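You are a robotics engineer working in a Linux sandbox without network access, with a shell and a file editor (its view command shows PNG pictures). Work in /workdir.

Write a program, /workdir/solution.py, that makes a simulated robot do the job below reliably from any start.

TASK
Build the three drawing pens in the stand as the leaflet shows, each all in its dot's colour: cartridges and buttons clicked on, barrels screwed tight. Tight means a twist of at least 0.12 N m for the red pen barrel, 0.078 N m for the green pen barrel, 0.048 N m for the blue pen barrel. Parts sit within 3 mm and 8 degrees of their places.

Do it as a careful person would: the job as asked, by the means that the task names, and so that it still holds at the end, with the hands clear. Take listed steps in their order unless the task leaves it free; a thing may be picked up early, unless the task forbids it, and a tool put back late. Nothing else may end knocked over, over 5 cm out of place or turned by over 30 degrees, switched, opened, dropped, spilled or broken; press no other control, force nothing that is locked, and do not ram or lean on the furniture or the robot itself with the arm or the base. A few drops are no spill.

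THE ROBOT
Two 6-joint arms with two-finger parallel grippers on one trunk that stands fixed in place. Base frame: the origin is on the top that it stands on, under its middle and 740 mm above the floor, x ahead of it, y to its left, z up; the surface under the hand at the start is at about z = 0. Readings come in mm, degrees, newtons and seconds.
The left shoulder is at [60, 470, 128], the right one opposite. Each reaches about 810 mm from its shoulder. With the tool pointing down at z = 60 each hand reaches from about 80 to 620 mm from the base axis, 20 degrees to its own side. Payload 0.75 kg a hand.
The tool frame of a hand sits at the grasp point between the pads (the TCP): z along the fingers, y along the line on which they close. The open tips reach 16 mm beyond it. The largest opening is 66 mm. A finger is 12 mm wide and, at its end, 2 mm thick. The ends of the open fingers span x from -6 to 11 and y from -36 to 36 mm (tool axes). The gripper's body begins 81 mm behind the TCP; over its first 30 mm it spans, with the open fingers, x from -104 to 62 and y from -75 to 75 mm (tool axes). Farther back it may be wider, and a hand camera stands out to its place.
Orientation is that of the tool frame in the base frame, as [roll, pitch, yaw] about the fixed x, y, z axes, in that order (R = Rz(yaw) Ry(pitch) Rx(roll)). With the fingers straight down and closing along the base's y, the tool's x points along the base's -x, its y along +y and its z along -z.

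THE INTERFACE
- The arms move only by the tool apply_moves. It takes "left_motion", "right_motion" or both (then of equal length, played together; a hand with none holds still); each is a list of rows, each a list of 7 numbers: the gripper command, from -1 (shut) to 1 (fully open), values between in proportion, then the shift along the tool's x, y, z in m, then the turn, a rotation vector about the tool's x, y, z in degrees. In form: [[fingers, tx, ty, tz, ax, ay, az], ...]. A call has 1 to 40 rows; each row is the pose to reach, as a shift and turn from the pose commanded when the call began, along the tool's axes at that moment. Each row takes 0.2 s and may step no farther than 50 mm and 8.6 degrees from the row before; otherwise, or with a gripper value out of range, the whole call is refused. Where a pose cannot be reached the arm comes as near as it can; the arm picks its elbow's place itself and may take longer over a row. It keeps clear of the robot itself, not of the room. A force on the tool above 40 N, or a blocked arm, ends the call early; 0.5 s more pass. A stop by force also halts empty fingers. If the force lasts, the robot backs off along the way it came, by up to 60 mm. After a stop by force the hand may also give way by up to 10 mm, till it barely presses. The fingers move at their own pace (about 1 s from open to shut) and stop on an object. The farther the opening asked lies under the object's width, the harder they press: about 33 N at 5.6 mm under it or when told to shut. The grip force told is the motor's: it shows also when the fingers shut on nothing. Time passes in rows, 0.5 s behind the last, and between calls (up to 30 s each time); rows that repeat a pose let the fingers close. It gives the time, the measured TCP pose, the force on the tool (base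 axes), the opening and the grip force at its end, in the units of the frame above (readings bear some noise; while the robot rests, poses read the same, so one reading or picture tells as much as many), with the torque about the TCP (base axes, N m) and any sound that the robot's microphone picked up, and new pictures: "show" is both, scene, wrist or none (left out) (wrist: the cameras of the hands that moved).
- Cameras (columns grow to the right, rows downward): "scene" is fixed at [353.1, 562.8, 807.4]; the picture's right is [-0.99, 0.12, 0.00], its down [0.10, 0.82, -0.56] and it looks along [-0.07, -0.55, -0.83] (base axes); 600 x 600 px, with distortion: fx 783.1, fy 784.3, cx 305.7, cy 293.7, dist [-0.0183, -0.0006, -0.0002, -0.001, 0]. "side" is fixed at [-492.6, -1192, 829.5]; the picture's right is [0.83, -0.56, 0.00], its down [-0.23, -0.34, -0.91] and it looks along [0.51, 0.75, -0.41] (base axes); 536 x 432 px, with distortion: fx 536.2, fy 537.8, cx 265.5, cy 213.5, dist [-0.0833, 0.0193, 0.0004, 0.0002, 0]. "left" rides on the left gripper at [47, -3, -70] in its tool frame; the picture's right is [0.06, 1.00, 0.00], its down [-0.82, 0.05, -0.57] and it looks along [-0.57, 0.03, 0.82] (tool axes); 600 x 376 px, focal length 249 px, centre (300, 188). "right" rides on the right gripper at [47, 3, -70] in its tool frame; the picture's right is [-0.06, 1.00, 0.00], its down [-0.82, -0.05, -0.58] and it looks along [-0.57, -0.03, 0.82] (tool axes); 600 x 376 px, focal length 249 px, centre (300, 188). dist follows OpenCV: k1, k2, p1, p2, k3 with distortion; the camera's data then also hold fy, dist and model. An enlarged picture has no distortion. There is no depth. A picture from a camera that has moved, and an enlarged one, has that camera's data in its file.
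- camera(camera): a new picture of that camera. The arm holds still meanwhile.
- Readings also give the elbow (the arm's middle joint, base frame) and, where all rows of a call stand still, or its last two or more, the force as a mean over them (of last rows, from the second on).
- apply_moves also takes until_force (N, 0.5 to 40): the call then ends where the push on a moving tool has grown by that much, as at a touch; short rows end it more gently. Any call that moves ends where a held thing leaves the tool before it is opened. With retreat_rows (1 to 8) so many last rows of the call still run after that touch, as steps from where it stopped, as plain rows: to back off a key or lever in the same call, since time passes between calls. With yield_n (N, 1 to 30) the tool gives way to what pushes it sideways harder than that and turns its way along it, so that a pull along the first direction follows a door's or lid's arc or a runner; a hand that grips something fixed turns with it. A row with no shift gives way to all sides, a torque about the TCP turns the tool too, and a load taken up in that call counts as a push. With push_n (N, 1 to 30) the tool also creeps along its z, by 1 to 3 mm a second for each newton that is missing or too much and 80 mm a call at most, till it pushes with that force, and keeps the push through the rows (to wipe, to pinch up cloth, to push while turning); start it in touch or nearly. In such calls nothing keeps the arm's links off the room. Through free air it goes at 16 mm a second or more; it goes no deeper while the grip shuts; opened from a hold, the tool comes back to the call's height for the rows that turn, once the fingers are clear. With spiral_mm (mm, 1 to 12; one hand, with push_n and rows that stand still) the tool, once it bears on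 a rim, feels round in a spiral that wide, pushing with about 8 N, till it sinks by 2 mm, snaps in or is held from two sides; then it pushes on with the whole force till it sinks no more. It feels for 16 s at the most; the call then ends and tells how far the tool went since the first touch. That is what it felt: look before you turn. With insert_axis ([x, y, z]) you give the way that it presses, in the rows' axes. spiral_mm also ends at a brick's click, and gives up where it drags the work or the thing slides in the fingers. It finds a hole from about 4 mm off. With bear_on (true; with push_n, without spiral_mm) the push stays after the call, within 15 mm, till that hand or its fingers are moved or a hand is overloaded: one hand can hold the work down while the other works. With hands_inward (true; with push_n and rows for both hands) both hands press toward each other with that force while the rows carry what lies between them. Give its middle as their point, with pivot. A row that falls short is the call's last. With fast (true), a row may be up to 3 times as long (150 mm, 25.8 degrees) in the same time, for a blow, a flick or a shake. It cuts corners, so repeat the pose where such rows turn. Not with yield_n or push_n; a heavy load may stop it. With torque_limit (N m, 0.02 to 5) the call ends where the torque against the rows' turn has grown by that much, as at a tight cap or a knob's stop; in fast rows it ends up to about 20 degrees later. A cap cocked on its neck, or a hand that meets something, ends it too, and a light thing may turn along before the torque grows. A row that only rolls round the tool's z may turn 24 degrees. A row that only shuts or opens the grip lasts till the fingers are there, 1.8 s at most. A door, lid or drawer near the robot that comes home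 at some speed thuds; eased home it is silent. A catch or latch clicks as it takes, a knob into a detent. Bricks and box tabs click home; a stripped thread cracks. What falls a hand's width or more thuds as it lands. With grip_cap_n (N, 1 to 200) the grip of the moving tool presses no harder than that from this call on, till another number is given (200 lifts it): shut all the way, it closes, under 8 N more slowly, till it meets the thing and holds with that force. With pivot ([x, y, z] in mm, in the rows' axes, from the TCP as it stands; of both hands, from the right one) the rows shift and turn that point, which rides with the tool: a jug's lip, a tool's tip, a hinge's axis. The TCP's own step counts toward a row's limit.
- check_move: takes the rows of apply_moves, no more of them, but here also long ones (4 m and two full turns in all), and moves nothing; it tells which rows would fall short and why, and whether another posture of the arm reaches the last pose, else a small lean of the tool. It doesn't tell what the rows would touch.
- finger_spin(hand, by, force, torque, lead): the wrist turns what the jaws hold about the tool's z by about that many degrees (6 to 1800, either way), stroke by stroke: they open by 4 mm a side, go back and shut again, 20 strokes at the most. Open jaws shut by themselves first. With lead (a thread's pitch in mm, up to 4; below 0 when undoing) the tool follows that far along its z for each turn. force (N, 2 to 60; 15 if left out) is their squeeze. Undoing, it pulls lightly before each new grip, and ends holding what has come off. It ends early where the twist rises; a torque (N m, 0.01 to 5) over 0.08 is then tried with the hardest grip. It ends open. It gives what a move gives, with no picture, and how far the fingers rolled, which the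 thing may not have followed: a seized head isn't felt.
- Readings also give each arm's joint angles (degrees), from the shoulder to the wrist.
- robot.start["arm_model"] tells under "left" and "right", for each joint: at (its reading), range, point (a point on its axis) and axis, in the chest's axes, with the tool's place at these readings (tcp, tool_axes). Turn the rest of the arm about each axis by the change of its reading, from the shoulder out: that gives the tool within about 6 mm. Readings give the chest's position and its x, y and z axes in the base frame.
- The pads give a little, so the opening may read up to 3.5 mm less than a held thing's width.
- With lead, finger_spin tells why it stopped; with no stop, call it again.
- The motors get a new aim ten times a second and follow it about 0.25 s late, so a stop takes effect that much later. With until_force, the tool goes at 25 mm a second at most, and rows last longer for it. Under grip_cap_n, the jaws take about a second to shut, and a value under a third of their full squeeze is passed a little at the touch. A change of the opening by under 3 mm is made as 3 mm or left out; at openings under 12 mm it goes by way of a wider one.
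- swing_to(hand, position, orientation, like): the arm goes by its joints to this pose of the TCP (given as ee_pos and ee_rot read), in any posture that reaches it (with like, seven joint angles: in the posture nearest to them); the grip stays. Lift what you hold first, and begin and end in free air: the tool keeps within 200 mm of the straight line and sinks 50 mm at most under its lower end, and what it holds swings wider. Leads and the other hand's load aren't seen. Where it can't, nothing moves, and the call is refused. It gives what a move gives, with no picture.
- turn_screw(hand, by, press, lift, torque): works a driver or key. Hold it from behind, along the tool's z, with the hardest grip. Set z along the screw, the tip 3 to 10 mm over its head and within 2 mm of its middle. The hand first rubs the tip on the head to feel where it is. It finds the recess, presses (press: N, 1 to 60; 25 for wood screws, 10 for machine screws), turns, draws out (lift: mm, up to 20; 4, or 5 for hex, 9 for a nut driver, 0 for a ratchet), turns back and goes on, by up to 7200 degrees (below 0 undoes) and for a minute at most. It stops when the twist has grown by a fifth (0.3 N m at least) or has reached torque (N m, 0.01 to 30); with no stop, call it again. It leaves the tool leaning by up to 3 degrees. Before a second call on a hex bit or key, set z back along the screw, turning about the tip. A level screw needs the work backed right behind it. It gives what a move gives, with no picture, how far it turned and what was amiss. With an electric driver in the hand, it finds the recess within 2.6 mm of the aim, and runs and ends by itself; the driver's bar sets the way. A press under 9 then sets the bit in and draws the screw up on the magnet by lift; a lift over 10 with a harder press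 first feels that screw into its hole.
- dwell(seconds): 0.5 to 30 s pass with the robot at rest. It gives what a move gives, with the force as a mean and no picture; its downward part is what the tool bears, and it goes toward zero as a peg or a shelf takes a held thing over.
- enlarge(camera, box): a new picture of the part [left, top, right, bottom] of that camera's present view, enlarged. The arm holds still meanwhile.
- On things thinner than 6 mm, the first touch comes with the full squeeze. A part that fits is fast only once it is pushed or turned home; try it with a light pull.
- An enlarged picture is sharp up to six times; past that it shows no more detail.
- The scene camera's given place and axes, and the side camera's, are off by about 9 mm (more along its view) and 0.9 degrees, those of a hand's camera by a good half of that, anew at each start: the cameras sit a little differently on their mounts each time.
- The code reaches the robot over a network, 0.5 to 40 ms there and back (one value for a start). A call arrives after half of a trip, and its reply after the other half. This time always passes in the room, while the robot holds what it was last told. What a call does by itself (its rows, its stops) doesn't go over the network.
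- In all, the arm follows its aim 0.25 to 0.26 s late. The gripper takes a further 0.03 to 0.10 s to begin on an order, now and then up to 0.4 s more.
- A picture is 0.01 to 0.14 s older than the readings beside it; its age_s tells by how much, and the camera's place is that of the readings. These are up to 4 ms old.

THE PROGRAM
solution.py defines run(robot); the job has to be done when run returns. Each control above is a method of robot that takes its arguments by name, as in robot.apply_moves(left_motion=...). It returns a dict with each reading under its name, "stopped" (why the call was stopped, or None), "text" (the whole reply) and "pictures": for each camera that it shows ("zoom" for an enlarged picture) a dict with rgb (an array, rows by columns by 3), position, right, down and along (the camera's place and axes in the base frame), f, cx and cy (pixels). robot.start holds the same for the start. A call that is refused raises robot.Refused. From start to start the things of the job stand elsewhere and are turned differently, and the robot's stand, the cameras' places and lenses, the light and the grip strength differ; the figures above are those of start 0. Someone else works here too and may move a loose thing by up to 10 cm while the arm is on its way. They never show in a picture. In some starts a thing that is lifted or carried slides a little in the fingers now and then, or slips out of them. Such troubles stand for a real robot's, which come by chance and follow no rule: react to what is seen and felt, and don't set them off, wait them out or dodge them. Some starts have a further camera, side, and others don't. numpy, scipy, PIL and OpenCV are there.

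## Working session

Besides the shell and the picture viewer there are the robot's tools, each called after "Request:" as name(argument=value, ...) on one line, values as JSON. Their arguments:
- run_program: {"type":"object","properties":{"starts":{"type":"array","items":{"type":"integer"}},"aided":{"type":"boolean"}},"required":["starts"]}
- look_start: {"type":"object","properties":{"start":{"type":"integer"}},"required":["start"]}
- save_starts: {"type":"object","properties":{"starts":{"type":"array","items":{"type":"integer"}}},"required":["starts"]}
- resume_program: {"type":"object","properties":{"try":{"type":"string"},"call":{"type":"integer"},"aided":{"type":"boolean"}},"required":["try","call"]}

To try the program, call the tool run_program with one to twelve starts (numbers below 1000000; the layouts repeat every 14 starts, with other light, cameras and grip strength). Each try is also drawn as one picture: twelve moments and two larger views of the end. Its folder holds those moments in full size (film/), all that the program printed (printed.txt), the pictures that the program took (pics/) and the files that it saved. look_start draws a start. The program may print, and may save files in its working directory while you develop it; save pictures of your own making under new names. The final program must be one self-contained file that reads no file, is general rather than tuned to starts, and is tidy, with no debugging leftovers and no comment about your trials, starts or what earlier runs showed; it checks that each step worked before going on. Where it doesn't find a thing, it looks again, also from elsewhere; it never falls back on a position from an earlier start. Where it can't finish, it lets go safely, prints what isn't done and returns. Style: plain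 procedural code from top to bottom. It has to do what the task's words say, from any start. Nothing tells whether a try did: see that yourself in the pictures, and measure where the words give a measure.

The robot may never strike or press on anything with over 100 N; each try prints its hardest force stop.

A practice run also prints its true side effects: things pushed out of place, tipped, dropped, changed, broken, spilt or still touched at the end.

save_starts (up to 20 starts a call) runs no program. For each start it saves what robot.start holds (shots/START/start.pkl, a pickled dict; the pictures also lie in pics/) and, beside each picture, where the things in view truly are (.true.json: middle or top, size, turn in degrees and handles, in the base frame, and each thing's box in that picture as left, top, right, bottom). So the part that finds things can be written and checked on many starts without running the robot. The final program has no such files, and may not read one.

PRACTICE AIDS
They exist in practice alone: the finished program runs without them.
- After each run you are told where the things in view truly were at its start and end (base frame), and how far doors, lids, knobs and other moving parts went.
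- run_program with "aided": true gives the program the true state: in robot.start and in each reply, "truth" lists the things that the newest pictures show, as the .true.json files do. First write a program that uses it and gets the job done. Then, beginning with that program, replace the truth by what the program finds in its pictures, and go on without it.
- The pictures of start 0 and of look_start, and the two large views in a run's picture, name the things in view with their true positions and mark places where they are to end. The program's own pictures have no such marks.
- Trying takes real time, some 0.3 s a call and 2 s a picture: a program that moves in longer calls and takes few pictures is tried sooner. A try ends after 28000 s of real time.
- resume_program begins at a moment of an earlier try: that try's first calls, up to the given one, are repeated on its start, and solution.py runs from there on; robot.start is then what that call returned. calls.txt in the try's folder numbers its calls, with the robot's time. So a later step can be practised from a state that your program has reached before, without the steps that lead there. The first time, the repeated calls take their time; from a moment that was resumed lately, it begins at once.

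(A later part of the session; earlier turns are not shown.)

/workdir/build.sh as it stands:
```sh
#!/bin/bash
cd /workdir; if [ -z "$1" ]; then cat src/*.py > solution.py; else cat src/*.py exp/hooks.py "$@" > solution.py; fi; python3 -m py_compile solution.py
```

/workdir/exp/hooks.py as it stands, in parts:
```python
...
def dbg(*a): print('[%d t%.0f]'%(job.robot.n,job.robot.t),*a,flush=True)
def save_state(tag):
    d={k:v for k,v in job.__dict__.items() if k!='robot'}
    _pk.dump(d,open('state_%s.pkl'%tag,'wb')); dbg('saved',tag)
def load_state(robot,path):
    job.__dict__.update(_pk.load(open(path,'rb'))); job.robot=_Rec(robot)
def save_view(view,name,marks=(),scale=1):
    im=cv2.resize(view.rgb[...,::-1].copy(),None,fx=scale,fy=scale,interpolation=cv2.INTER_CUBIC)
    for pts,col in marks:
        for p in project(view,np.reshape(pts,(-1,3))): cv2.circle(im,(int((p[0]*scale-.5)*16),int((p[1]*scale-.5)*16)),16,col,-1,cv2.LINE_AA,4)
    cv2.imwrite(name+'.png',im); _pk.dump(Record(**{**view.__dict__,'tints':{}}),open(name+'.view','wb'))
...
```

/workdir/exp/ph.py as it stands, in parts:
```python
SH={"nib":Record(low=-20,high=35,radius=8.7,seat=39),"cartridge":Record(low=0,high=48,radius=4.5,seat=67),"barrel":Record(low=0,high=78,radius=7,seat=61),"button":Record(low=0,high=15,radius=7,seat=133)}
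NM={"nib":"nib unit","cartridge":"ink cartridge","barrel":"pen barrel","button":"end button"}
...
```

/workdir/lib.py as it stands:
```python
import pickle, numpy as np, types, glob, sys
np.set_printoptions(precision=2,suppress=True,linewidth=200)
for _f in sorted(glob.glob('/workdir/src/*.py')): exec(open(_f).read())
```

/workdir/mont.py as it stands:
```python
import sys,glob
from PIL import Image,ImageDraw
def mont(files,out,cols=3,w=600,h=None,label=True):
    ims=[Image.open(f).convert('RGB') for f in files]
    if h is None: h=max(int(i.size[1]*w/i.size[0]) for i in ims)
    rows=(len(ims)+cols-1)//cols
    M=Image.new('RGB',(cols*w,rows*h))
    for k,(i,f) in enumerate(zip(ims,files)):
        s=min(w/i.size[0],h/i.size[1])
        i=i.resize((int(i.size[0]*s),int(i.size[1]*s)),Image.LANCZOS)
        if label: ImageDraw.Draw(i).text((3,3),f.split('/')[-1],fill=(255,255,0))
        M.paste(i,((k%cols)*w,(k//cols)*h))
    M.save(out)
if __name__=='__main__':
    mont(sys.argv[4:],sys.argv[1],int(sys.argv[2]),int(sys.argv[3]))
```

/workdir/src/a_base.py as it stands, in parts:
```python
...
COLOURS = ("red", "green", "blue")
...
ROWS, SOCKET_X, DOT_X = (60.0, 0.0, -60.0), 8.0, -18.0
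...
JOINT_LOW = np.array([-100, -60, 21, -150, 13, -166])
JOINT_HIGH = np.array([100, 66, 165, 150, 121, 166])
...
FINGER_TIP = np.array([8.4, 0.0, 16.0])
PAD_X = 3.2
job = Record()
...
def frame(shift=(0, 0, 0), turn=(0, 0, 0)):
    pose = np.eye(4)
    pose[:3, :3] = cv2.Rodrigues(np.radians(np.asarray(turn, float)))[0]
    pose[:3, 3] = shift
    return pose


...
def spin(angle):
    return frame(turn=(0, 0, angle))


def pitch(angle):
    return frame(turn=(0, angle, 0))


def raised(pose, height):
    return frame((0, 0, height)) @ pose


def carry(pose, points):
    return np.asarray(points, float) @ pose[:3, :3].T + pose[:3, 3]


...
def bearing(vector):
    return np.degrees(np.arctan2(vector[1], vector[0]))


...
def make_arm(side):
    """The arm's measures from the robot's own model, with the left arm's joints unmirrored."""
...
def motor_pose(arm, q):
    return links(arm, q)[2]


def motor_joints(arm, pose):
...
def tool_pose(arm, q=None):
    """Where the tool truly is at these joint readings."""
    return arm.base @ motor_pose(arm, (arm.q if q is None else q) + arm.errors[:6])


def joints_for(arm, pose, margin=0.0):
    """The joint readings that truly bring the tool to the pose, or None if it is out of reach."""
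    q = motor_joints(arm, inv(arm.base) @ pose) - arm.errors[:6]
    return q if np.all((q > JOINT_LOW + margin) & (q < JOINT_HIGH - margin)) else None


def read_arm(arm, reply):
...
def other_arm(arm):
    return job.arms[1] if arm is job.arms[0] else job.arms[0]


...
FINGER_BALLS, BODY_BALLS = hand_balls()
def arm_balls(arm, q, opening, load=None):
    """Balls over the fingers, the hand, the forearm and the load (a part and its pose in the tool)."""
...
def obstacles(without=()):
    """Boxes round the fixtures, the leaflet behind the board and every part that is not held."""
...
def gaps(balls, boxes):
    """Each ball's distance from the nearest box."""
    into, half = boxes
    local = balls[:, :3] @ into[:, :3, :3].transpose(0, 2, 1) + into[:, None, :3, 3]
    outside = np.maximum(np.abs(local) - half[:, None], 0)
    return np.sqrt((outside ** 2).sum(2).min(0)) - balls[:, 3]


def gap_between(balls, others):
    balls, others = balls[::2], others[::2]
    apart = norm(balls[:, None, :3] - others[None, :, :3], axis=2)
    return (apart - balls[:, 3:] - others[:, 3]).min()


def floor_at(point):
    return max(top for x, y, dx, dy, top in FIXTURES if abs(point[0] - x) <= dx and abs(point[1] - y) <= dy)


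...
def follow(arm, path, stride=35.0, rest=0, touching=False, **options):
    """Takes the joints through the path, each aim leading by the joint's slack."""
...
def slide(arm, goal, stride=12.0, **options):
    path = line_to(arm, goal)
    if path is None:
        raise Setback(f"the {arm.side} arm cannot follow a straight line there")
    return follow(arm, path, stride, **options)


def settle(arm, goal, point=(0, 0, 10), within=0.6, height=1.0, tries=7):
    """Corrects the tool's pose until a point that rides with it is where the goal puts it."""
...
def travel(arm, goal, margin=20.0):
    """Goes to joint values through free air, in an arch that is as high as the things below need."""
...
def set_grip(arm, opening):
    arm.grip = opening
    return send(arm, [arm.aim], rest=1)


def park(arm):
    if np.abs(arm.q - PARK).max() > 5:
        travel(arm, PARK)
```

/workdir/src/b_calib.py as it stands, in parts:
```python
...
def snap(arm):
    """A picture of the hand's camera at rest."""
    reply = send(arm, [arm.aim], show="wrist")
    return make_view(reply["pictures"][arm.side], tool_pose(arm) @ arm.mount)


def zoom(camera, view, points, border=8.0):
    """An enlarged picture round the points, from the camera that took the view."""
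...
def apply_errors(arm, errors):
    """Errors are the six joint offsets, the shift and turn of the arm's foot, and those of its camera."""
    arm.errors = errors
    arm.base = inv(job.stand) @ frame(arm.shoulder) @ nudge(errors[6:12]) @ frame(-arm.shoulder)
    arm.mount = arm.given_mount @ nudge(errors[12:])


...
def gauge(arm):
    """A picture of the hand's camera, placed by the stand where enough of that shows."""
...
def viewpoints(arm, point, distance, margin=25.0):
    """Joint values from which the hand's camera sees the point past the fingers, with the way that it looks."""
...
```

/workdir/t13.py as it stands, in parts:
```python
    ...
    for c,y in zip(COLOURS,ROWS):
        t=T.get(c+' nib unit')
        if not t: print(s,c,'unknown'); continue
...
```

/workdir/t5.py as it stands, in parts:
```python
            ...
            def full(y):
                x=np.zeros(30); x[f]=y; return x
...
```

```bash
cd /workdir && cat > src/c_parts.py <<'EOF'
# ---------------------------------------------------------------- the parts

# Outline: (z, radius) along the coloured skin. Seat: the height of the part's origin once it is built in.
# Holds: the tilts of the hand and the heights on the part at which it is taken to be built in.
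NIB = Record(kind="nib unit", low=-20.0, high=35.0, radius=8.7, rest=7.5, seat=39.0, lead_in=29.0,
             tilts=(45, 50), heights=(16.5,), spare_heights=(11.0, 6.0, 16.0))
CARTRIDGE = Record(kind="cartridge", low=0.0, high=48.0, radius=4.5, rest=4.5, seat=67.0, lead_in=7.0,
                   tilts=(0, 15, 30, 45, 50, -15, -30, -60), heights=(34.0,), spare_heights=(24.0, 34.0, 14.0))
BARREL = Record(kind="barrel", low=0.0, high=78.0, radius=7.0, rest=7.0, seat=61.0, lead_in=54.0,
                tilts=(0, 15, 30, 45, 50, -15, -30, -60), heights=(48.0, 60.0), spare_heights=(39.0, 25.0, 53.0))
BUTTON = Record(kind="button", low=0.0, high=15.0, radius=7.0, rest=7.0, seat=133.0, lead_in=6.0,
                tilts=(0, 15, 30, 45, 50, -15, -30, -60), heights=(9.5,), spare_heights=(7.5,))
SHAPES = (NIB, CARTRIDGE, BARREL, BUTTON)


def lying(shape, middle, heading):
    """The pose of a part that lies on its side, with its upper end toward the heading."""
    place = (middle[0], middle[1], floor_at(middle) + shape.rest)
    return frame(place, (0, 0, heading)) @ pitch(90) @ frame((0, 0, -(shape.low + shape.high) / 2))


def is_lying(pose):
    return abs(pose[2, 2]) < 0.8


def seat_of(part):
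    return frame((SOCKET_X, ROWS[job.order.index(part.colour)], part.shape.seat))


EOF
cat > src/e_plan.py <<'EOF'
# ---------------------------------------------------------------- planning grips

RISE = 45.0


def hold(shape, tilt, height, on_floor):
    """The tool's pose in a part's frame; on a lying part the fingers end short of the floor."""
    slant = np.radians(tilt)
    depth = 6.0
    if on_floor:
        depth = min(depth, (shape.rest - 1.6 - 5.1 * abs(np.cos(slant))) / max(abs(np.sin(slant)), 0.01))
    return frame((0, 0, height)) @ pitch(180 + tilt) @ frame((-PAD_X, 0, depth - FINGER_TIP[2]))


def gape(shape):
    return 2 * shape.radius + 9


def merit(arm, pose, shape, boxes, rise=RISE):
    """How well the hand can come straight down to the pose: up to 0 with room all round, or None."""
    q = joints_for(arm, pose, 1.0)
    above = None if q is None else joints_for(arm, raised(pose, rise), 1.0)
    if above is None or np.abs(above - q).max() > 45:
        return None
    balls = arm_balls(arm, q, gape(shape)) + (0, 0, 3, 0)
    balls[2 * len(FINGER_BALLS):, 3] += 4
    room = gaps(balls, boxes).min()
    if room < 1.2:
        return None
    spare = np.minimum(np.minimum(q, above) - JOINT_LOW, JOINT_HIGH - np.maximum(q, above)) * (1, 1, 0.4, 1, 0.6, 2)
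    return -max(0.0, 3.6 - room) * 3 - max(0.0, 12 - spare.min()) / 4


def best_of(options):
    return max((option for option in options if option.merit is not None), key=lambda o: o.merit, default=None)


def ways_to_take(arm, part, pose, grip, boxes, rolls):
    """The best of the grip's turns about the part's axis."""
    options = []
    for roll in rolls:
        value = merit(arm, pose @ spin(roll) @ grip, part.shape, boxes)
        slant = abs((pose @ spin(roll) @ grip)[2, 1]) if is_lying(pose) else 0.0
        options.append(Record(grip=spin(roll) @ grip, merit=None if value is None else value - 8 * slant))
    return best_of(options)


def level_rolls(pose, slants):
    """Turns about a lying part's axis that leave both fingers about level."""
    level = np.degrees(np.arctan2(pose[2, 1], pose[2, 0]))
    return [level + half + slant for half in (0, 180) for slant in slants]


def ways_to_build_in(part, on_floor, boxes):
    """Each arm and grip that can bring the part into its place, with the best of the turns it may have there."""
    shape, found = part.shape, []
    turns = range(30, 390, 60) if shape is NIB else range(0, 360, 10)
    for arm, tilt, height in itertools.product(job.arms, shape.tilts, shape.heights):
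        grip = hold(shape, tilt, height, on_floor)
        seats = [seat_of(part) @ spin(turn) for turn in turns]
        best = best_of(Record(seat=seat, merit=merit(arm, seat @ grip, shape, boxes, shape.lead_in + 18))
                       for seat in seats)
        if best is not None:
            cost = abs(tilt) / 40 + (tilt < 0) + 0.3 * (height != shape.heights[0])
            found.append(Record(arm=arm, grip=grip, target=best.seat @ grip, merit=best.merit - cost))
    return found


def plan_move(part):
    """How to take the part to its place; failing that, to a free spot from where that can be done."""
    shape, pose, boxes = part.shape, part.pose, obstacles([part])
    direct = []
    for way in ways_to_build_in(part, is_lying(pose), boxes):
        rolls = level_rolls(pose, (0,)) if is_lying(pose) else range(0, 360, 10)
        take = ways_to_take(way.arm, part, pose, way.grip, boxes, rolls)
        if take is not None:
            direct.append(Record(arm=way.arm, grip=take.grip, target=way.target, merit=way.merit + take.merit,
                                 final=True))
    best = best_of(direct)
    if best is not None and best.merit > -5:
        return best
    return plan_detour(part, boxes) or best


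def plan_detour(part, boxes):
    shape, pose = part.shape, part.pose
    takes = []
    for arm, tilt, height in itertools.product(job.arms, range(-165, 180, 15), shape.spare_heights):
        grip = hold(shape, tilt, height, True)
        rolls = level_rolls(pose, (0, -10, 10, -20, 20)) if is_lying(pose) else range(0, 360, 20)
        take = ways_to_take(arm, part, pose, grip, boxes, rolls) if 30 < abs(tilt) < 150 else None
        if take is not None:
            cost = abs(abs(tilt) - 90) / 30 + 0.5 * (height != shape.spare_heights[0])
            takes.append(Record(arm=arm, grip=take.grip, plain=grip, merit=take.merit - cost))
    takes.sort(key=lambda take: -take.merit)
    finals = sorted(ways_to_build_in(part, True, boxes), key=lambda way: -way.merit)[:4]
    spots = []
    for x, y, heading in itertools.product((-100, -125), range(-300, 301, 50), range(0, 360, 20)):
        spot = lying(shape, (x, y), heading)
        body = np.c_[carry(spot, np.outer(np.linspace(shape.low, shape.high, 5), (0, 0, 1))) + (0, 0, 14),
                     np.full(5, 20)]
        if gaps(body, boxes).min() > 0:
            again = best_of(Record(merit=take and take.merit + way.merit) for way in finals
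                            for take in [ways_to_take(way.arm, part, spot, way.grip, boxes, (0, 180))])
            if again is not None:
                spots.append(Record(pose=spot, merit=again.merit - abs(y - seat_of(part)[1, 3]) / 300))
    spots.sort(key=lambda spot: -spot.merit)
    plans = []
    for take in takes[:12]:
        for spot in spots[:60]:
            if plans and take.merit + spot.merit < best_of(plans).merit:
                break
            put = ways_to_take(take.arm, part, spot.pose, take.plain, boxes, (0, 180))
            if put is not None:
                plans.append(Record(arm=take.arm, grip=take.grip, target=spot.pose @ put.grip, final=False,
                                    merit=take.merit + spot.merit + put.merit))
    return best_of(plans)


EOF
cat > off.py <<'EOF'
exec(open('/workdir/lib.py').read())
import json,time
NM={"nib unit":"nib unit","cartridge":"ink cartridge","barrel":"pen barrel","button":"end button"}
def load_layout(s):
    st=pickle.load(open(f'/workdir/shots/{s}/start.pkl','rb')); job.robot=types.SimpleNamespace(start=st)
    T={t['name']:t for f in glob.glob(f'/workdir/shots/{s}/pics/*.true.json') for t in json.load(open(f))['things']}
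    S=np.array([295 if s in(1,5,13) else 345,90 if s==8 else 40,0.]); job.stand=frame(S); job.parts={}; job.order=COLOURS
    job.arms=[make_arm(x) for x in('left','right')]
    for a in job.arms: apply_errors(a,np.zeros(18))
    for sh in SHAPES:
        for c in COLOURS:
            t=T.get(c+' '+NM[sh.kind]); P=None
            if t:
                C=np.array(t['centre'])-S
                if t['tilt']>45: P=frame(C,(0,0,t['yaw']+180))@pitch(180-t['tilt'] if t['tilt']!=90 else 90)@frame((0,0,-(sh.low+sh.high)/2)); P[2,3]+=-0.5*(sh is NIB)
                else: P=frame((C[0],C[1],t['foot_top_z'][0]))
            job.parts[c,sh.kind]=Record(shape=sh,colour=c,name=c+' '+sh.kind,pose=P,truth=t)
EOF
cat > t14.py <<'EOF'
exec(open('off.py').read())
def desc(p):
    if p is None: return 'NONE'
    th=np.degrees(np.arctan2(p.grip[2,0],-p.grip[2,2]))
    return '%s %s th%4.0f m%5.1f'%('D' if p.final else 'r',p.arm.side[0],th,p.merit)+' q'+str(joints_for(p.arm,p.target).round().astype(int))
for s in map(int,sys.argv[1:]):
    load_layout(s)
    for k,part in job.parts.items():
        if part.pose is None: print(s,k,'unknown'); continue
        t0=time.time(); p=plan_move(part); txt=desc(p); 
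        if p is not None and not p.final:
            part.pose=p.target@inv(p.grip); part.pose=lying(part.shape,carry(part.pose,(0,0,(part.shape.low+part.shape.high)/2)),bearing(part.pose[:3,2])); txt+=' -> %s %.0f '%(part.pose[:2,3].round(),bearing(part.pose[:3,2]))+desc(plan_move(part))
        if part.shape is NIB or s==9 or p is None or p.merit<-3: print(s,k,txt,'%.1fs'%(time.time()-t0))
        part.pose=seat_of(part)
EOF
python3 t14.py 9 0 1 6 8
```

```text
9 ('red', 'nib unit') r l th -90 m -1.3 q[-62  14 111   0  54 118] -> [-92. 100.] 180 D l th  45 m -1.1 q[-35  40  72 -40  91 -57] 0.6s
9 ('green', 'nib unit') r l th 105 m -5.6 q[-62  38  73 -10  81 -39] -> [-93.  -3.] 160 D l th  45 m -1.1 q[-40  48  57 -42  93 -65] 0.6s
9 ('blue', 'nib unit') r l th  90 m -1.2 q[-69  38  71   0  71 -49] -> [-93. -53.] 160 D r th  45 m -1.1 q[ 73  48  58 -44  88 -70] 0.7s
9 ('red', 'cartridge') D l th  -0 m -0.0 q[-51  25  77   0  78 -51] 0.2s
9 ('green', 'cartridge') D l th  -0 m -0.0 q[-55  36  59   0  85 -55] 0.2s
9 ('blue', 'cartridge') D l th  15 m -0.4 q[ -55   38   58  -11   74 -133] 0.2s
9 ('red', 'barrel') D r th  45 m -1.1 q[  72   38   67  -40   47 -117] 0.4s
9 ('green', 'barrel') D r th  30 m -0.8 q[  68   34   67  -25   61 -123] 0.4s
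9 ('blue', 'barrel') D r th  15 m -0.4 q[  62   32   65  -14   76 -115] 0.4s
9 ('red', 'button') D r th  45 m -1.1 q[ 58  31  71  26  38 143] 0.2s
9 ('green', 'button') D l th  30 m -0.8 q[ -46   20   83  -27   61 -116] 0.3s
9 ('blue', 'button') D r th  15 m -0.4 q[  62   32   60  -13   82 -116] 0.3s
0 ('red', 'nib unit') r l th -90 m -1.2 q[ -63   21  101    0   58 -143] -> [-101.   43.] 80 D l th  45 m -1.1 q[-35  40  72 -40  91 -57] 0.7s
0 ('green', 'nib unit') r l th-105 m -2.0 q[-63  36  76 -10  79 140] -> [-93.  -3.] 160 D l th  45 m -1.1 q[-40  48  57 -42  93 -65] 0.6s
0 ('blue', 'nib unit') D l th  50 m -1.5 q[-70  28  98  71  31  84] 0.0s
0 ('green', 'button') NONE 1.1s
1 ('red', 'nib unit') r l th  90 m -1.2 q[-74  17 107   0  56  66] -> [-131.   45.] 40 D l th  45 m -1.1 q[-38  33  86 -41  84 -55] 0.7s
1 ('green', 'nib unit') r r th-120 m -2.3 q[ 65  36  80  34  60 -91] -> [-94.  -5.] 140 D l th  45 m -1.3 q[-43  40  73 -43  85 -62] 0.6s
1 ('blue', 'nib unit') D l th  45 m -1.1 q[-75  25 100  59  36  91] 0.0s
6 ('red', 'nib unit') r l th  60 m -5.3 q[-77  14 118  42  38 -88] -> [-93.  47.] 160 D l th  45 m -1.1 q[-35  40  72 -40  91 -57] 0.6s
6 ('green', 'nib unit') r l th  90 m -1.6 q[-66  30  86   0  64 -46] -> [-93.  -3.] 160 D l th  45 m -1.1 q[-40  48  57 -42  93 -65] 0.7s
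6 ('blue', 'nib unit') r l th 105 m -2.0 q[-74  39  71  10  58 142] -> [-106.  -95.] -40 D r th  45 m -1.1 q[ 73  48  58 -44  88 -70] 0.6s
6 ('red', 'button') NONE 1.0s
8 ('red', 'nib unit') r l th -75 m -2.6 q[-70  11 118  19  48  97] -> [-93.  50.] 180 D l th  45 m -1.1 q[-30  35  81 -38  90 -51] 0.6s
8 ('green', 'nib unit') r l th  75 m -1.6 q[-59  15 111 -14  43  50] -> [-101.   -7.] 80 D l th  45 m -1.1 q[-36  41  70 -40  91 -58] 0.6s
8 ('blue', 'nib unit') r l th 120 m -2.3 q[-56  41  72 -25  86 -50] -> [-92. -50.] 180 D l th  45 m -1.1 q[-73  45  63  44  86  68] 0.7s
8 ('blue', 'button') NONE 1.0s
```

```bash
cd /workdir && cat > exp/ph.py <<'EOF'
NM={"nib unit":"nib unit","cartridge":"ink cartridge","barrel":"pen barrel","button":"end button"}
STAND=np.array([345,40,0.])
def truth(part):
    for side in('scene','left','right'):
        r=job.robot._r.camera(camera=side); job.robot.n+=1
        for t in r['truth']:
            if t['name']==part.colour+' '+NM[part.shape.kind]: return t
def show(part):
    t=truth(part); dbg(part.name,t and (np.array(t['centre'])-STAND,t['yaw'],t['tilt'],t['foot_top_z']))
def pose_of(t,sh):
    C=np.array(t['centre'])-STAND
    if t['tilt']>45: return lying(sh,C,t['yaw']+180)
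    C[2]=t['foot_top_z'][0]-sh.low; return frame(C)
def all_parts():
    r=job.robot._r.camera(camera='scene'); job.robot.n+=1; T={t['name']:t for t in r['truth']}
    for sh in SHAPES:
        for c in COLOURS: job.parts[c,sh.kind]=Record(shape=sh,colour=c,name=c+' '+sh.kind,pose=pose_of(T[c+' '+NM[sh.kind]],sh))
def reshape():
    for p in job.parts.values(): p.shape=[s for s in SHAPES if s.kind==p.shape.kind][0]
def pick(part,p):
    arm=p.arm; T=part.pose@p.grip
    park(other_arm(arm)); set_grip(arm,gape(part.shape))
    travel(arm,joints_for(arm,raised(T,RISE))); slide(arm,raised(T,14)); settle(arm,raised(T,14),tries=2); slide(arm,T); settle(arm,T,within=1.2,tries=4)
    r=set_grip(arm,0); dbg('grip',arm.opening,r[arm.side+'_finger_force'],'miss',carry(T,(0,0,10))-carry(tool_pose(arm),(0,0,10)))
    I=inv(tool_pose(arm))@part.pose; I[1,3]=0; arm.held=(part,I); part.pose=None
    slide(arm,raised(tool_pose(arm),RISE)); return I
def release(arm):
    part,I=arm.held; part.pose=tool_pose(arm)@I; arm.held=None; set_grip(arm,gape(part.shape)); 
def observe(obs,arm,P):
    mine=arm_balls(arm,arm.q,arm.opening); T=tool_pose(arm)
    opts=[(q,w) for d in (200,240) for q,w in viewpoints(obs,P,d,15) if gap_between(arm_balls(obs,q,obs.grip),mine)>45]
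    q,w=max(opts,key=lambda o:-abs(o[1][2]+0.45)+abs(o[1]@T[:3,1]))
    travel(obs,q); job.obs=gauge(obs); return job.obs
def shot(obs,P,name,r=35):
    z=zoom(obs.side,job.obs,[P+(0,0,r),P-(0,0,r)]); save_view(z,name)
def ft(arm,tag,I):
    T=tool_pose(arm)@I
    dbg(tag,'pos',T[:3,3],'axis',T[:2,2]*57.3,'aim dz %.1f'%((tool_pose(arm,arm.aim)@I)[2,3]-T[2,3]),'F',arm.force,'open',arm.opening)
def own(arm,name):
    v=snap(arm); part,I=arm.held; save_view(v,name+'_wide'); save_view(zoom(arm.side,v,carry(tool_pose(arm)@I,[(0,0,part.shape.low-10),(0,0,part.shape.high)]),14),name)
EOF
cat > exp/e3.py <<'EOF'
def run(robot):
    load_state(robot,'/workdir/runs/007_start9/state_cal.pkl')
    all_parts(); part=job.parts['red','nib unit']
    p=plan_move(part); arm=p.arm; I=pick(part,p); own(arm,'held0')
    travel(arm,joints_for(arm,raised(p.target,RISE))); slide(arm,raised(p.target,8)); slide(arm,p.target); settle(arm,p.target,within=3,tries=3); release(arm); slide(arm,raised(p.target,RISE)); dbg(part.pose[:3,3],bearing(part.pose[:3,2])); show(part)
    part.pose=pose_of(truth(part),NIB)
    p=plan_move(part); arm=p.arm; obs=other_arm(arm); I=pick(part,p); own(arm,'held1'); S=p.target@inv(p.grip)
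    travel(arm,joints_for(arm,raised(p.target,50))); gauge(arm)
    slide(arm,raised(S@inv(I),32)); settle(arm,raised(S@inv(I),32),I[:3,3]); ft(arm,'hover',I)
    observe(obs,arm,S[:3,3]+(0,0,25)); shot(obs,S[:3,3]+(0,0,30),'s0'); show(part); own(arm,'hover')
    slide(arm,raised(S@inv(I),12)); settle(arm,raised(S@inv(I),12),I[:3,3]); ft(arm,'low',I); shot(obs,S[:3,3]+(0,0,20),'s1'); show(part); own(arm,'low')
    job.S=S; save_state('low')
    for h in (8,5,2,0,-2):
        slide(arm,raised(S@inv(I),h),touching=True); ft(arm,'h%d'%h,I)
    shot(obs,S[:3,3]+(0,0,20),'s2'); show(part)
    release(arm); show(part); slide(arm,raised(tool_pose(arm),60)); shot(obs,S[:3,3]+(0,0,20),'s3'); show(part)
    save_state('nib')
EOF
./build.sh exp/ph.py exp/e3.py
```

```text
(no output)
```

Request:
resume_program(try="runs/007_start9", call=50, aided=true)

```text
start 9: the program ran to its end; ended at 265 s after 73 calls; force stops 0; side effects: none; picture: runs/011_start9/film.png
truly, at the start (base frame, mm): red nib unit middle [472.0, 93.0, 20.0], turned -20.0 degrees; green nib unit middle [410.0, 145.0, 20.0], turned -59.0 degrees; blue nib unit middle [256.0, 78.0, 20.0], turned 162.0 degrees; red ink cartridge middle [395.0, 210.0, 40.0], turned -90.0 degrees; red pen barrel middle [395.0, -130.0, 55.0], turned -90.0 degrees; red end button middle [385.0, -296.0, 20.0], turned 77.0 degrees; green ink cartridge middle [395.0, 320.0, 40.0], turned -90.0 degrees; green pen barrel middle [395.0, -185.0, 55.0], turned -90.0 degrees; green end button middle [284.0, -101.0, 20.0], turned 83.0 degrees; blue ink cartridge middle [395.0, 265.0, 40.0], turned -90.0 degrees; blue pen barrel middle [395.0, -240.0, 55.0], turned -90.0 degrees; blue end button middle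 [257.0, -228.0, 20.0], turned 161.0 degrees
truly, at the end (base frame, mm): red nib unit middle [353.0, 100.0, 47.0], turned -150.0 degrees; green nib unit middle [410.0, 145.0, 20.0], turned -59.0 degrees; blue nib unit middle [256.0, 78.0, 20.0], turned 162.0 degrees; red ink cartridge middle [395.0, 210.0, 40.0], turned -90.0 degrees; red pen barrel middle [395.0, -130.0, 55.0], turned -90.0 degrees; red end button middle [385.0, -296.0, 20.0], turned 77.0 degrees; green ink cartridge middle [395.0, 320.0, 40.0], turned -90.0 degrees; green pen barrel middle [395.0, -185.0, 55.0], turned -90.0 degrees; green end button middle [284.0, -101.0, 20.0], turned 83.0 degrees; blue ink cartridge middle [395.0, 265.0, 40.0], turned -90.0 degrees; blue pen barrel middle [395.0, -240.0, 55.0], turned -90.0 degrees; blue end button middle [257.0, -228.0, 20.0], turned 162.0 degrees; pen stand middle [345.0, 40.0, 30.0], turned -90.0 degrees; pen parts board middle [345.0, 40.0, 19.0], turned -90.0 degrees; drawing pen set leaflet middle [614.0, 9.0, 133.0], turned -89.0 degrees
[13 t200] grip 15.8 33.0 miss [1.75 4.13 1.76]
[23 t215] [-91.83  99.23  21.18] -179.27864965162422
[24 t215] red nib unit (array([-99.,  99.,  20.]), 1.0, 90, [12.0, 27.0])
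[34 t231] grip 15.8 32.8 miss [-0.76  0.19 -0.07]
[43 t243] hover pos [ 8.17 60.21 71.04] axis [ 0.15 -0.25] aim dz 5.0 F [11.3 -8.2 -4.5] open 15.8
[47 t251] red nib unit (array([ 7., 60., 80.]), -151.0, 0, [52.0, 107.0])
[57 t258] low pos [ 7.41 60.79 50.47] axis [ 0.19 -0.02] aim dz -7.8 F [-0.3 -1.6  3.2] open 15.8
[59 t258] red nib unit (array([ 7., 61., 58.]), -151.0, 0, [30.0, 85.0])
[61 t259] saved low
[62 t259] h8 pos [ 9.82 59.5  47.58] axis [-0.27  0.14] aim dz -7.1 F [-10.3   8.6   1.2] open 15.8
[63 t260] h5 pos [ 9.23 58.7  46.76] axis [0.15 0.6 ] aim dz -12.1 F [ 4.4 -1.4  8.5] open 15.8
[64 t261] h2 pos [ 9.   59.01 46.32] axis [0.24 0.85] aim dz -15.6 F [ 2.2  1.4 12. ] open 15.8
[65 t262] h0 pos [ 9.01 59.27 46.  ] axis [0.19 0.73] aim dz -17.3 F [-4.6  5.1 11.7] open 15.8
[66 t262] h-2 pos [ 8.94 59.36 45.76] axis [0.11 0.67] aim dz -19.1 F [-2.9  3.5 13.7] open 15.8
[68 t262] red nib unit (array([ 8., 60., 53.]), -151.0, 1, [25.0, 81.0])
[70 t263] red nib unit (array([ 8., 60., 47.]), -150.0, 0, [19.0, 74.0])
[73 t265] red nib unit (array([ 8., 60., 47.]), -150.0, 0, [19.0, 74.0])
[73 t265] saved nib
```

```bash
cd /workdir && d=runs/011_start9; python3 mont.py v/a.png 3 600 $d/held0_wide.png $d/held0.png $d/held1.png $d/hover_wide.png $d/hover.png $d/low.png $d/s0.png $d/s1.png $d/s2.png
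```

```text
(no output)
```

View /workdir/v/a.png

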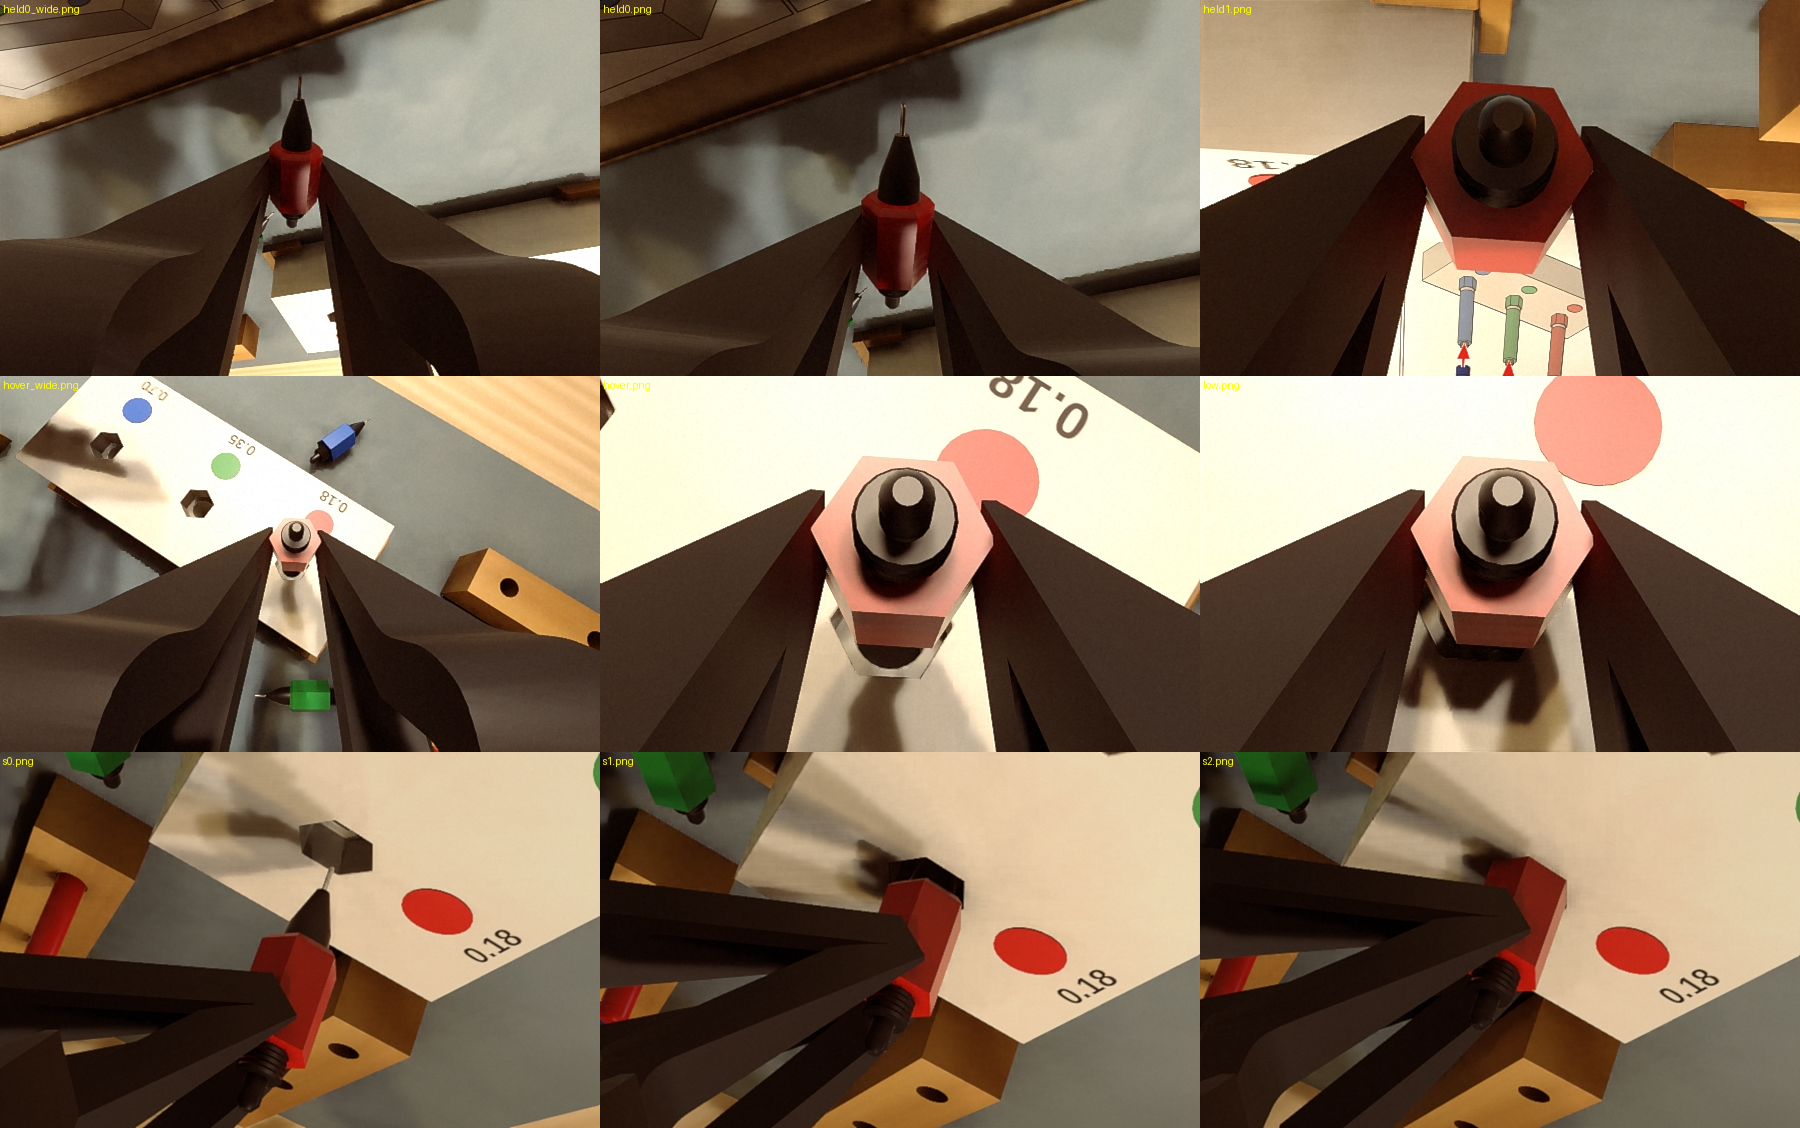

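```bash
cd /workdir && tail -2 runs/011_start9/calls.txt; cat > exp/e3.py <<'EOF'
def run(robot):
    load_state(robot,'/workdir/runs/011_start9/state_nib.pkl'); reshape()
    job.parts['red','nib unit'].pose=seat_of(job.parts['red','nib unit'])
    part=job.parts['red','cartridge']
    p=plan_move(part); arm=p.arm; obs=other_arm(arm); I=pick(part,p); own(arm,'held1'); S=p.target@inv(p.grip)
    travel(arm,joints_for(arm,raised(p.target,40))); gauge(arm)
    slide(arm,raised(S@inv(I),11)); settle(arm,raised(S@inv(I),11),I[:3,3]); ft(arm,'hover',I)
    observe(obs,arm,S[:3,3]+(0,0,10)); shot(obs,S[:3,3]+(0,0,10),'s0'); show(part); own(arm,'hover')
    job.S=S; save_state('low')
    for h in (8,5,2,0,-2,-4,-6,-9,-12,-15,-18):
        r=slide(arm,raised(S@inv(I),h),touching=True); ft(arm,'h%d'%h,I)
        if h in (2,-6): shot(obs,S[:3,3]+(0,0,10),'s%d'%h); show(part)
        if 'click' in r['text']: print(r['text']); break
    shot(obs,S[:3,3]+(0,0,10),'s3'); show(part)
    follow(arm,[arm.q]); release(arm); show(part); slide(arm,raised(tool_pose(arm),40)); shot(obs,S[:3,3]+(0,0,10),'s4'); show(part)
    save_state('cart')
EOF
./build.sh exp/ph.py exp/e3.py
```

```text
122 265.1 s enlarge
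123 265.1 s camera
```

Request:
resume_program(try="runs/011_start9", call=123, aided=true)

```text
start 9: the program ran to its end; ended at 310 s after 48 calls; force stops 0; side effects: none; picture: runs/012_start9/film.png
truly, at the start (base frame, mm): red nib unit middle [472.0, 93.0, 20.0], turned -20.0 degrees; green nib unit middle [410.0, 145.0, 20.0], turned -59.0 degrees; blue nib unit middle [256.0, 78.0, 20.0], turned 162.0 degrees; red ink cartridge middle [395.0, 210.0, 40.0], turned -90.0 degrees; red pen barrel middle [395.0, -130.0, 55.0], turned -90.0 degrees; red end button middle [385.0, -296.0, 20.0], turned 77.0 degrees; green ink cartridge middle [395.0, 320.0, 40.0], turned -90.0 degrees; green pen barrel middle [395.0, -185.0, 55.0], turned -90.0 degrees; green end button middle [284.0, -101.0, 20.0], turned 83.0 degrees; blue ink cartridge middle [395.0, 265.0, 40.0], turned -90.0 degrees; blue pen barrel middle [395.0, -240.0, 55.0], turned -90.0 degrees; blue end button middle [257.0, -228.0, 20.0], turned 161.0 degrees
truly, at the end (base frame, mm): red nib unit middle [353.0, 100.0, 47.0], turned -150.0 degrees; green nib unit middle [410.0, 145.0, 20.0], turned -59.0 degrees; blue nib unit middle [256.0, 78.0, 20.0], turned 162.0 degrees; red ink cartridge middle [354.0, 100.0, 91.0], turned -93.0 degrees; red pen barrel middle [395.0, -130.0, 55.0], turned -90.0 degrees; red end button middle [385.0, -296.0, 20.0], turned 77.0 degrees; green ink cartridge middle [395.0, 320.0, 40.0], turned -90.0 degrees; green pen barrel middle [395.0, -185.0, 55.0], turned -90.0 degrees; green end button middle [284.0, -101.0, 20.0], turned 83.0 degrees; blue ink cartridge middle [395.0, 265.0, 40.0], turned -90.0 degrees; blue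 pen barrel middle [395.0, -240.0, 55.0], turned -90.0 degrees; blue end button middle [257.0, -228.0, 20.0], turned 161.0 degrees; pen stand middle [345.0, 40.0, 30.0], turned -90.0 degrees; pen parts board middle [345.0, 40.0, 19.0], turned -90.0 degrees; drawing pen set leaflet middle [614.0, 9.0, 133.0], turned -89.0 degrees
[8 t281] grip 7.0 33.3 miss [-0.42 -0.71  2.04]
[19 t291] hover pos [ 8.46 59.74 77.17] axis [ 0.02 -0.02] aim dz 5.0 F [  8.9 -12.4   0.4] open 7.0
[23 t297] red cartridge (array([  8.,  60., 102.]), -90.0, 0, [78.0, 126.0])
[25 t298] saved low
[26 t299] h8 pos [ 8.36 60.13 74.45] axis [0.01 0.09] aim dz -8.7 F [ 1.2 -0.7  5. ] open 7.0
[27 t299] h5 pos [ 8.78 60.25 72.68] axis [-0.39 -0.04] aim dz -10.0 F [ 1.  -1.   7.7] open 7.0
[28 t300] h2 pos [ 8.7  59.93 71.7 ] axis [-0.29 -0.04] aim dz -12.0 F [-2.3  2.8  7.1] open 7.0
[30 t300] red cartridge (array([ 9., 60., 96.]), -90.0, 1, [72.0, 120.0])
[31 t301] h0 pos [ 9.09 59.56 71.37] axis [-0.39  0.06] aim dz -13.7 F [-0.6 -1.4 11.4] open 7.0
[32 t302] h-2 pos [ 8.9  59.46 69.36] axis [-0.4   0.16] aim dz -13.7 F [ 1.7 -4.1 15. ] open 7.0
   [33 t302 apply_moves] None ['heard: snap']
[33 t302] h-4 pos [ 8.71 59.43 66.86] axis [-0.4   0.15] aim dz -13.2 F [ 0.8 -2.3 12.9] open 7.0
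[34 t303] h-6 pos [ 9.   58.89 66.73] axis [-0.51  0.35] aim dz -15.0 F [ 2.7 -4.5 17.1] open 7.0
[36 t303] red cartridge (array([ 9., 59., 91.]), -90.0, 1, [67.0, 115.0])
[37 t304] h-9 pos [10.06 58.45 66.48] axis [-0.73  0.54] aim dz -17.8 F [ 1.  -2.4 18. ] open 7.0
[38 t304] h-12 pos [10.64 58.31 66.44] axis [-0.84  0.73] aim dz -20.7 F [ 0.6 -1.4 19.4] open 7.2
[39 t305] h-15 pos [13.19 58.03 65.94] axis [-1.17  1.21] aim dz -23.3 F [ 1.4 -1.3 22.6] open 7.2
[40 t306] h-18 pos [14.66 58.   65.18] axis [-1.4   1.48] aim dz -25.5 F [-1.2  1.8 20.7] open 7.0
[42 t306] red cartridge (array([13., 58., 91.]), -94.0, 7, [66.0, 115.0])
[45 t309] red cartridge (array([ 9., 60., 91.]), -93.0, 2, [67.0, 115.0])
[48 t310] red cartridge (array([ 9., 60., 91.]), -93.0, 2, [67.0, 115.0])
[48 t310] saved cart
```

```bash
cd /workdir && cat > t11.py <<'EOF'
exec(open('lib.py').read())
def jac(arm,q):
    T=motor_pose(arm,q); J=[]
    for e in np.eye(6):
        T2=motor_pose(arm,q+e*0.01); J.append(np.r_[(T2[:3,3]-T[:3,3])/1000,Rotation.from_matrix(T2[:3,:3]@T[:3,:3].T).as_rotvec()]/np.radians(0.01))
    return np.array(J).T
for s in (9,0,11):
    d='runs/006_start%d'%s
    out,stand,log=pickle.load(open(d+'/log.pkl','rb'))
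    st=pickle.load(open('shots/%d/start.pkl'%s,'rb'))
    job.robot=types.SimpleNamespace(start=st)
    arms={s:make_arm(s) for s in('left','right')}
    X={'left':[], 'right':[]}; last={}
    for i,(name,k,r) in enumerate(log):
        if name!='apply_moves': continue
        side='left' if 'left_motion' in k else 'right'; arm=arms[side]; rows=k[side+'_motion']
        row=np.array(rows[-1]); arm.aim=motor_joints(arm,motor_pose(arm,arm.aim)@frame(row[1:4]*1000,row[4:]))
        read_arm(arm,r); tau=-jac(arm,arm.q).T@np.r_[r[side+'_force'],r[side+'_moment']]
        cur=np.r_[np.radians(arm.aim-arm.q),tau]
        if len(rows)==1 and side in last: X[side].append(cur-last[side])
        last[side]=cur
        if s==9 and 31<i<46: print(np.degrees(cur[:6]),tau)
    for side in X:
        x=np.array(X[side]); k=(x[:,:6]*x[:,6:]).sum(0)/(x[:,:6]**2).sum(0); print(s,side,k,'res',(x[:,6:]-k*x[:,:6]).std(0))
print(r.keys())
EOF
python3 t11.py
```

```text
[-0.15 -1.37  0.47 -0.21 -0.53 -0.27] [ 0.65 -0.54  2.93 -0.23  1.57  0.09]
[-0.   -1.36  0.31 -0.67 -0.6   0.57] [ 0.55 -0.74  2.68 -0.2   1.36  0.09]
[ 0.25 -1.28 -0.78 -1.4  -0.55  1.24] [ 0.66 -3.08 -1.6   0.36  0.05 -0.01]
[ 0.14 -1.25 -0.62 -0.68 -0.53  0.39] [ 0.5  -2.89 -1.54  0.24 -0.12 -0.07]
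[ 0.1  -1.23 -0.56 -0.93 -0.31  0.46] [ 0.42 -2.12 -0.25  0.22  0.29  0.08]
[ 0.01 -0.98 -0.04 -0.83 -0.01  0.28] [ 0.55 -1.45  2.51 -0.26  1.73  0.  ]
[ 0.   -0.95 -0.12 -0.88  0.03  0.34] [ 0.67 -0.8   3.01 -0.24  1.73  0.09]
[-0.31  0.09 -0.8  -0.65 -0.38  0.15] [-0.84  0.28 -2.54  0.37 -1.59  0.05]
[-0.38  0.06 -0.69 -0.82  0.07  0.26] [-0.87  0.64 -1.85  0.32 -0.94  0.11]
[-0.36  0.   -0.53 -0.38 -0.5  -0.26] [-0.81  0.37 -2.42  0.18 -1.53 -0.08]
[-0.36 -1.38 -0.16 -0.55  0.11  0.04] [ 0.87 -1.29  2.91 -0.21  1.58  0.11]
[-0.32 -1.29 -0.8  -0.33  0.1  -0.45] [-0.7  -3.21 -1.83  0.16 -0.15 -0.05]
[-0.25  0.11 -0.76 -0.72 -0.36  0.14] [-0.59  0.46 -1.89  0.19 -1.29 -0.02]
[-0.23  0.18 -0.76 -0.59 -0.03 -0.06] [-0.49  0.15 -1.69  0.09 -0.69 -0.1 ]
9 left [ 22.04  72.05 345.68   2.21   0.38   5.04] res [0.61 1.33 1.14 0.28 1.57 0.09]
9 right [-42.38  69.99 278.93   9.83 -57.8    5.1 ] res [1.42 1.5  1.97 0.3  2.19 0.07]
0 left [244.94  46.12 351.2    0.87 -86.24   9.42] res [0.88 1.66 1.97 0.35 2.1  0.08]
0 right [100.53 100.83 349.83 -17.61  52.89   6.39] res [1.07 1.51 1.42 0.29 2.   0.08]
11 left [  97.16    1.97  319.47   19.9  -112.04    4.38] res [0.89 1.32 1.91 0.4  2.04 0.09]
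11 right [118.31  45.92 362.59  -0.16 -77.98  -1.71] res [1.55 1.55 2.04 0.36 2.89 0.07]
dict_keys(['stopped', 'time_s', 'left_ee_pos', 'left_ee_rot', 'left_force', 'left_moment', 'left_opening', 'left_finger_force', 'left_joint angles', 'left_elbow', 'right_ee_pos', 'right_ee_rot', 'right_force', 'right_moment', 'right_opening', 'right_finger_force', 'right_joint angles', 'right_elbow', "right joints allow a turn about the tool's z of", 'chest position', 'chest axes'])
```

```bash
cd /workdir && tail -1 runs/012_start9/calls.txt
cat > exp/e3.py <<'EOF'
def run(robot):
    load_state(robot,'/workdir/runs/012_start9/state_cart.pkl'); reshape()
    job.parts['red','cartridge'].pose=seat_of(job.parts['red','cartridge'])
    part=job.parts['red','barrel']
    p=plan_move(part); arm=p.arm; obs=other_arm(arm); I=pick(part,p); own(arm,'held1'); S=p.target@inv(p.grip)
    travel(arm,joints_for(arm,raised(p.target,70))); gauge(arm)
    slide(arm,raised(S@inv(I),58)); settle(arm,raised(S@inv(I),58),I[:3,3]); ft(arm,'hover',I)
    observe(obs,arm,S[:3,3]+(0,0,40)); shot(obs,S[:3,3]+(0,0,50),'s0'); show(part); own(arm,'hover'); show(job.parts['red','cartridge'])
    job.S=S; save_state('low')
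    for h in (54,50,45,35,25,15,10,6,3,0):
        r=slide(arm,raised(S@inv(I),h),touching=True); ft(arm,'h%d'%h,I)
        if h in (50,10): shot(obs,S[:3,3]+(0,0,h),'s%d'%h); show(part)
    shot(obs,S[:3,3]+(0,0,10),'s3'); show(part)
    follow(arm,[arm.q]); release(arm); show(part); slide(arm,tool_pose(arm)@frame((0,0,-40))); shot(obs,S[:3,3]+(0,0,10),'s4'); show(part)
    park(arm)
    save_state('barrel')
EOF
./build.sh exp/ph.py exp/e3.py
```

```text
171 310.4 s camera
```

Request:
resume_program(try="runs/012_start9", call=171, aided=true)

```text
start 9: the program ran to its end; ended at 381 s after 57 calls; force stops 0; side effects: none; picture: runs/013_start9/film.png
truly, at the start (base frame, mm): red nib unit middle [472.0, 93.0, 20.0], turned -20.0 degrees; green nib unit middle [410.0, 145.0, 20.0], turned -59.0 degrees; blue nib unit middle [256.0, 78.0, 20.0], turned 162.0 degrees; red ink cartridge middle [395.0, 210.0, 40.0], turned -90.0 degrees; red pen barrel middle [395.0, -130.0, 55.0], turned -90.0 degrees; red end button middle [385.0, -296.0, 20.0], turned 77.0 degrees; green ink cartridge middle [395.0, 320.0, 40.0], turned -90.0 degrees; green pen barrel middle [395.0, -185.0, 55.0], turned -90.0 degrees; green end button middle [284.0, -101.0, 20.0], turned 83.0 degrees; blue ink cartridge middle [395.0, 265.0, 40.0], turned -90.0 degrees; blue pen barrel middle [395.0, -240.0, 55.0], turned -90.0 degrees; blue end button middle [257.0, -228.0, 20.0], turned 161.0 degrees
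truly, at the end (base frame, mm): red nib unit middle [353.0, 100.0, 47.0], turned -150.0 degrees; green nib unit middle [410.0, 145.0, 20.0], turned -59.0 degrees; blue nib unit middle [256.0, 78.0, 20.0], turned 162.0 degrees; red ink cartridge middle [354.0, 100.0, 91.0], turned -93.0 degrees; red pen barrel middle [353.0, 100.0, 104.0], turned 172.0 degrees; red end button middle [385.0, -296.0, 20.0], turned 77.0 degrees; green ink cartridge middle [395.0, 320.0, 40.0], turned -90.0 degrees; green pen barrel middle [395.0, -185.0, 55.0], turned -90.0 degrees; green end button middle [284.0, -101.0, 20.0], turned 83.0 degrees; blue ink cartridge middle [395.0, 265.0, 40.0], turned -90.0 degrees; blue pen barrel middle [395.0, -240.0, 55.0], turned -90.0 degrees; blue end button middle [257.0, -228.0, 20.0], turned 161.0 degrees; pen stand middle [345.0, 40.0, 30.0], turned -90.0 degrees; pen parts board middle [345.0, 40.0, 19.0], turned -90.0 degrees; drawing pen set leaflet middle [614.0, 9.0, 133.0], turned -89.0 degrees
[13 t333] grip 13.0 33.2 miss [-0.53  1.31 -2.45]
[27 t354] hover pos [  7.4   60.26 120.71] axis [-0.16  0.29] aim dz -6.4 F [-12.8   8.2  -2.2] open 13.0
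[31 t364] red barrel (array([  8.,  60., 160.]), 171.0, 0, [121.0, 199.0])
[34 t365] red cartridge (array([ 9., 60., 91.]), -93.0, 2, [67.0, 115.0])
[34 t365] saved low
[35 t366] h54 pos [  7.44  60.01 114.17] axis [0.06 0.08] aim dz -8.8 F [ 3.3 -0.5  4.4] open 13.0
[36 t366] h50 pos [  8.37  59.38 111.88] axis [-0.08  0.25] aim dz -10.5 F [1.4 0.3 3.9] open 13.0
[38 t366] red barrel (array([  8.,  59., 152.]), 172.0, 0, [112.0, 191.0])
[39 t367] h45 pos [  7.83  59.55 106.93] axis [-0.02  0.21] aim dz -10.6 F [ 0.9 -0.4  4.1] open 13.0
[40 t368] h35 pos [ 6.44 60.39 97.42] axis [-0.02  0.13] aim dz -11.1 F [0.8 0.4 4.7] open 13.0
[41 t368] h25 pos [ 7.64 59.52 86.71] axis [0.   0.17] aim dz -10.4 F [ 1.1 -1.6  3.9] open 13.0
[42 t369] h15 pos [ 8.75 58.65 76.98] axis [0.02 0.19] aim dz -10.7 F [1.1 0.  4.6] open 13.0
[43 t370] h10 pos [ 9.42 59.47 71.01] axis [-0.25 -0.09] aim dz -7.6 F [ 4.4 -2.1  3. ] open 13.0
[45 t370] red barrel (array([  9.,  59., 111.]), 172.0, 1, [72.0, 150.0])
[46 t371] h6 pos [ 8.95 59.02 67.7 ] axis [-0.05  0.02] aim dz -9.5 F [-0.2  1.1  4.3] open 13.0
[47 t371] h3 pos [ 9.39 58.39 65.24] axis [0.02 0.09] aim dz -10.1 F [ 1.6 -0.2  3.6] open 13.0
[48 t372] h0 pos [ 8.65 59.2  64.12] axis [-0.04  0.03] aim dz 0.9 F [12.3 -9.1 -1.9] open 13.0
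[50 t372] red barrel (array([  8.,  59., 104.]), 172.0, 1, [65.0, 143.0])
[53 t374] red barrel (array([  8.,  60., 104.]), 172.0, 0, [65.0, 143.0])
[56 t375] red barrel (array([  8.,  60., 104.]), 172.0, 0, [65.0, 143.0])
[57 t381] saved barrel
```

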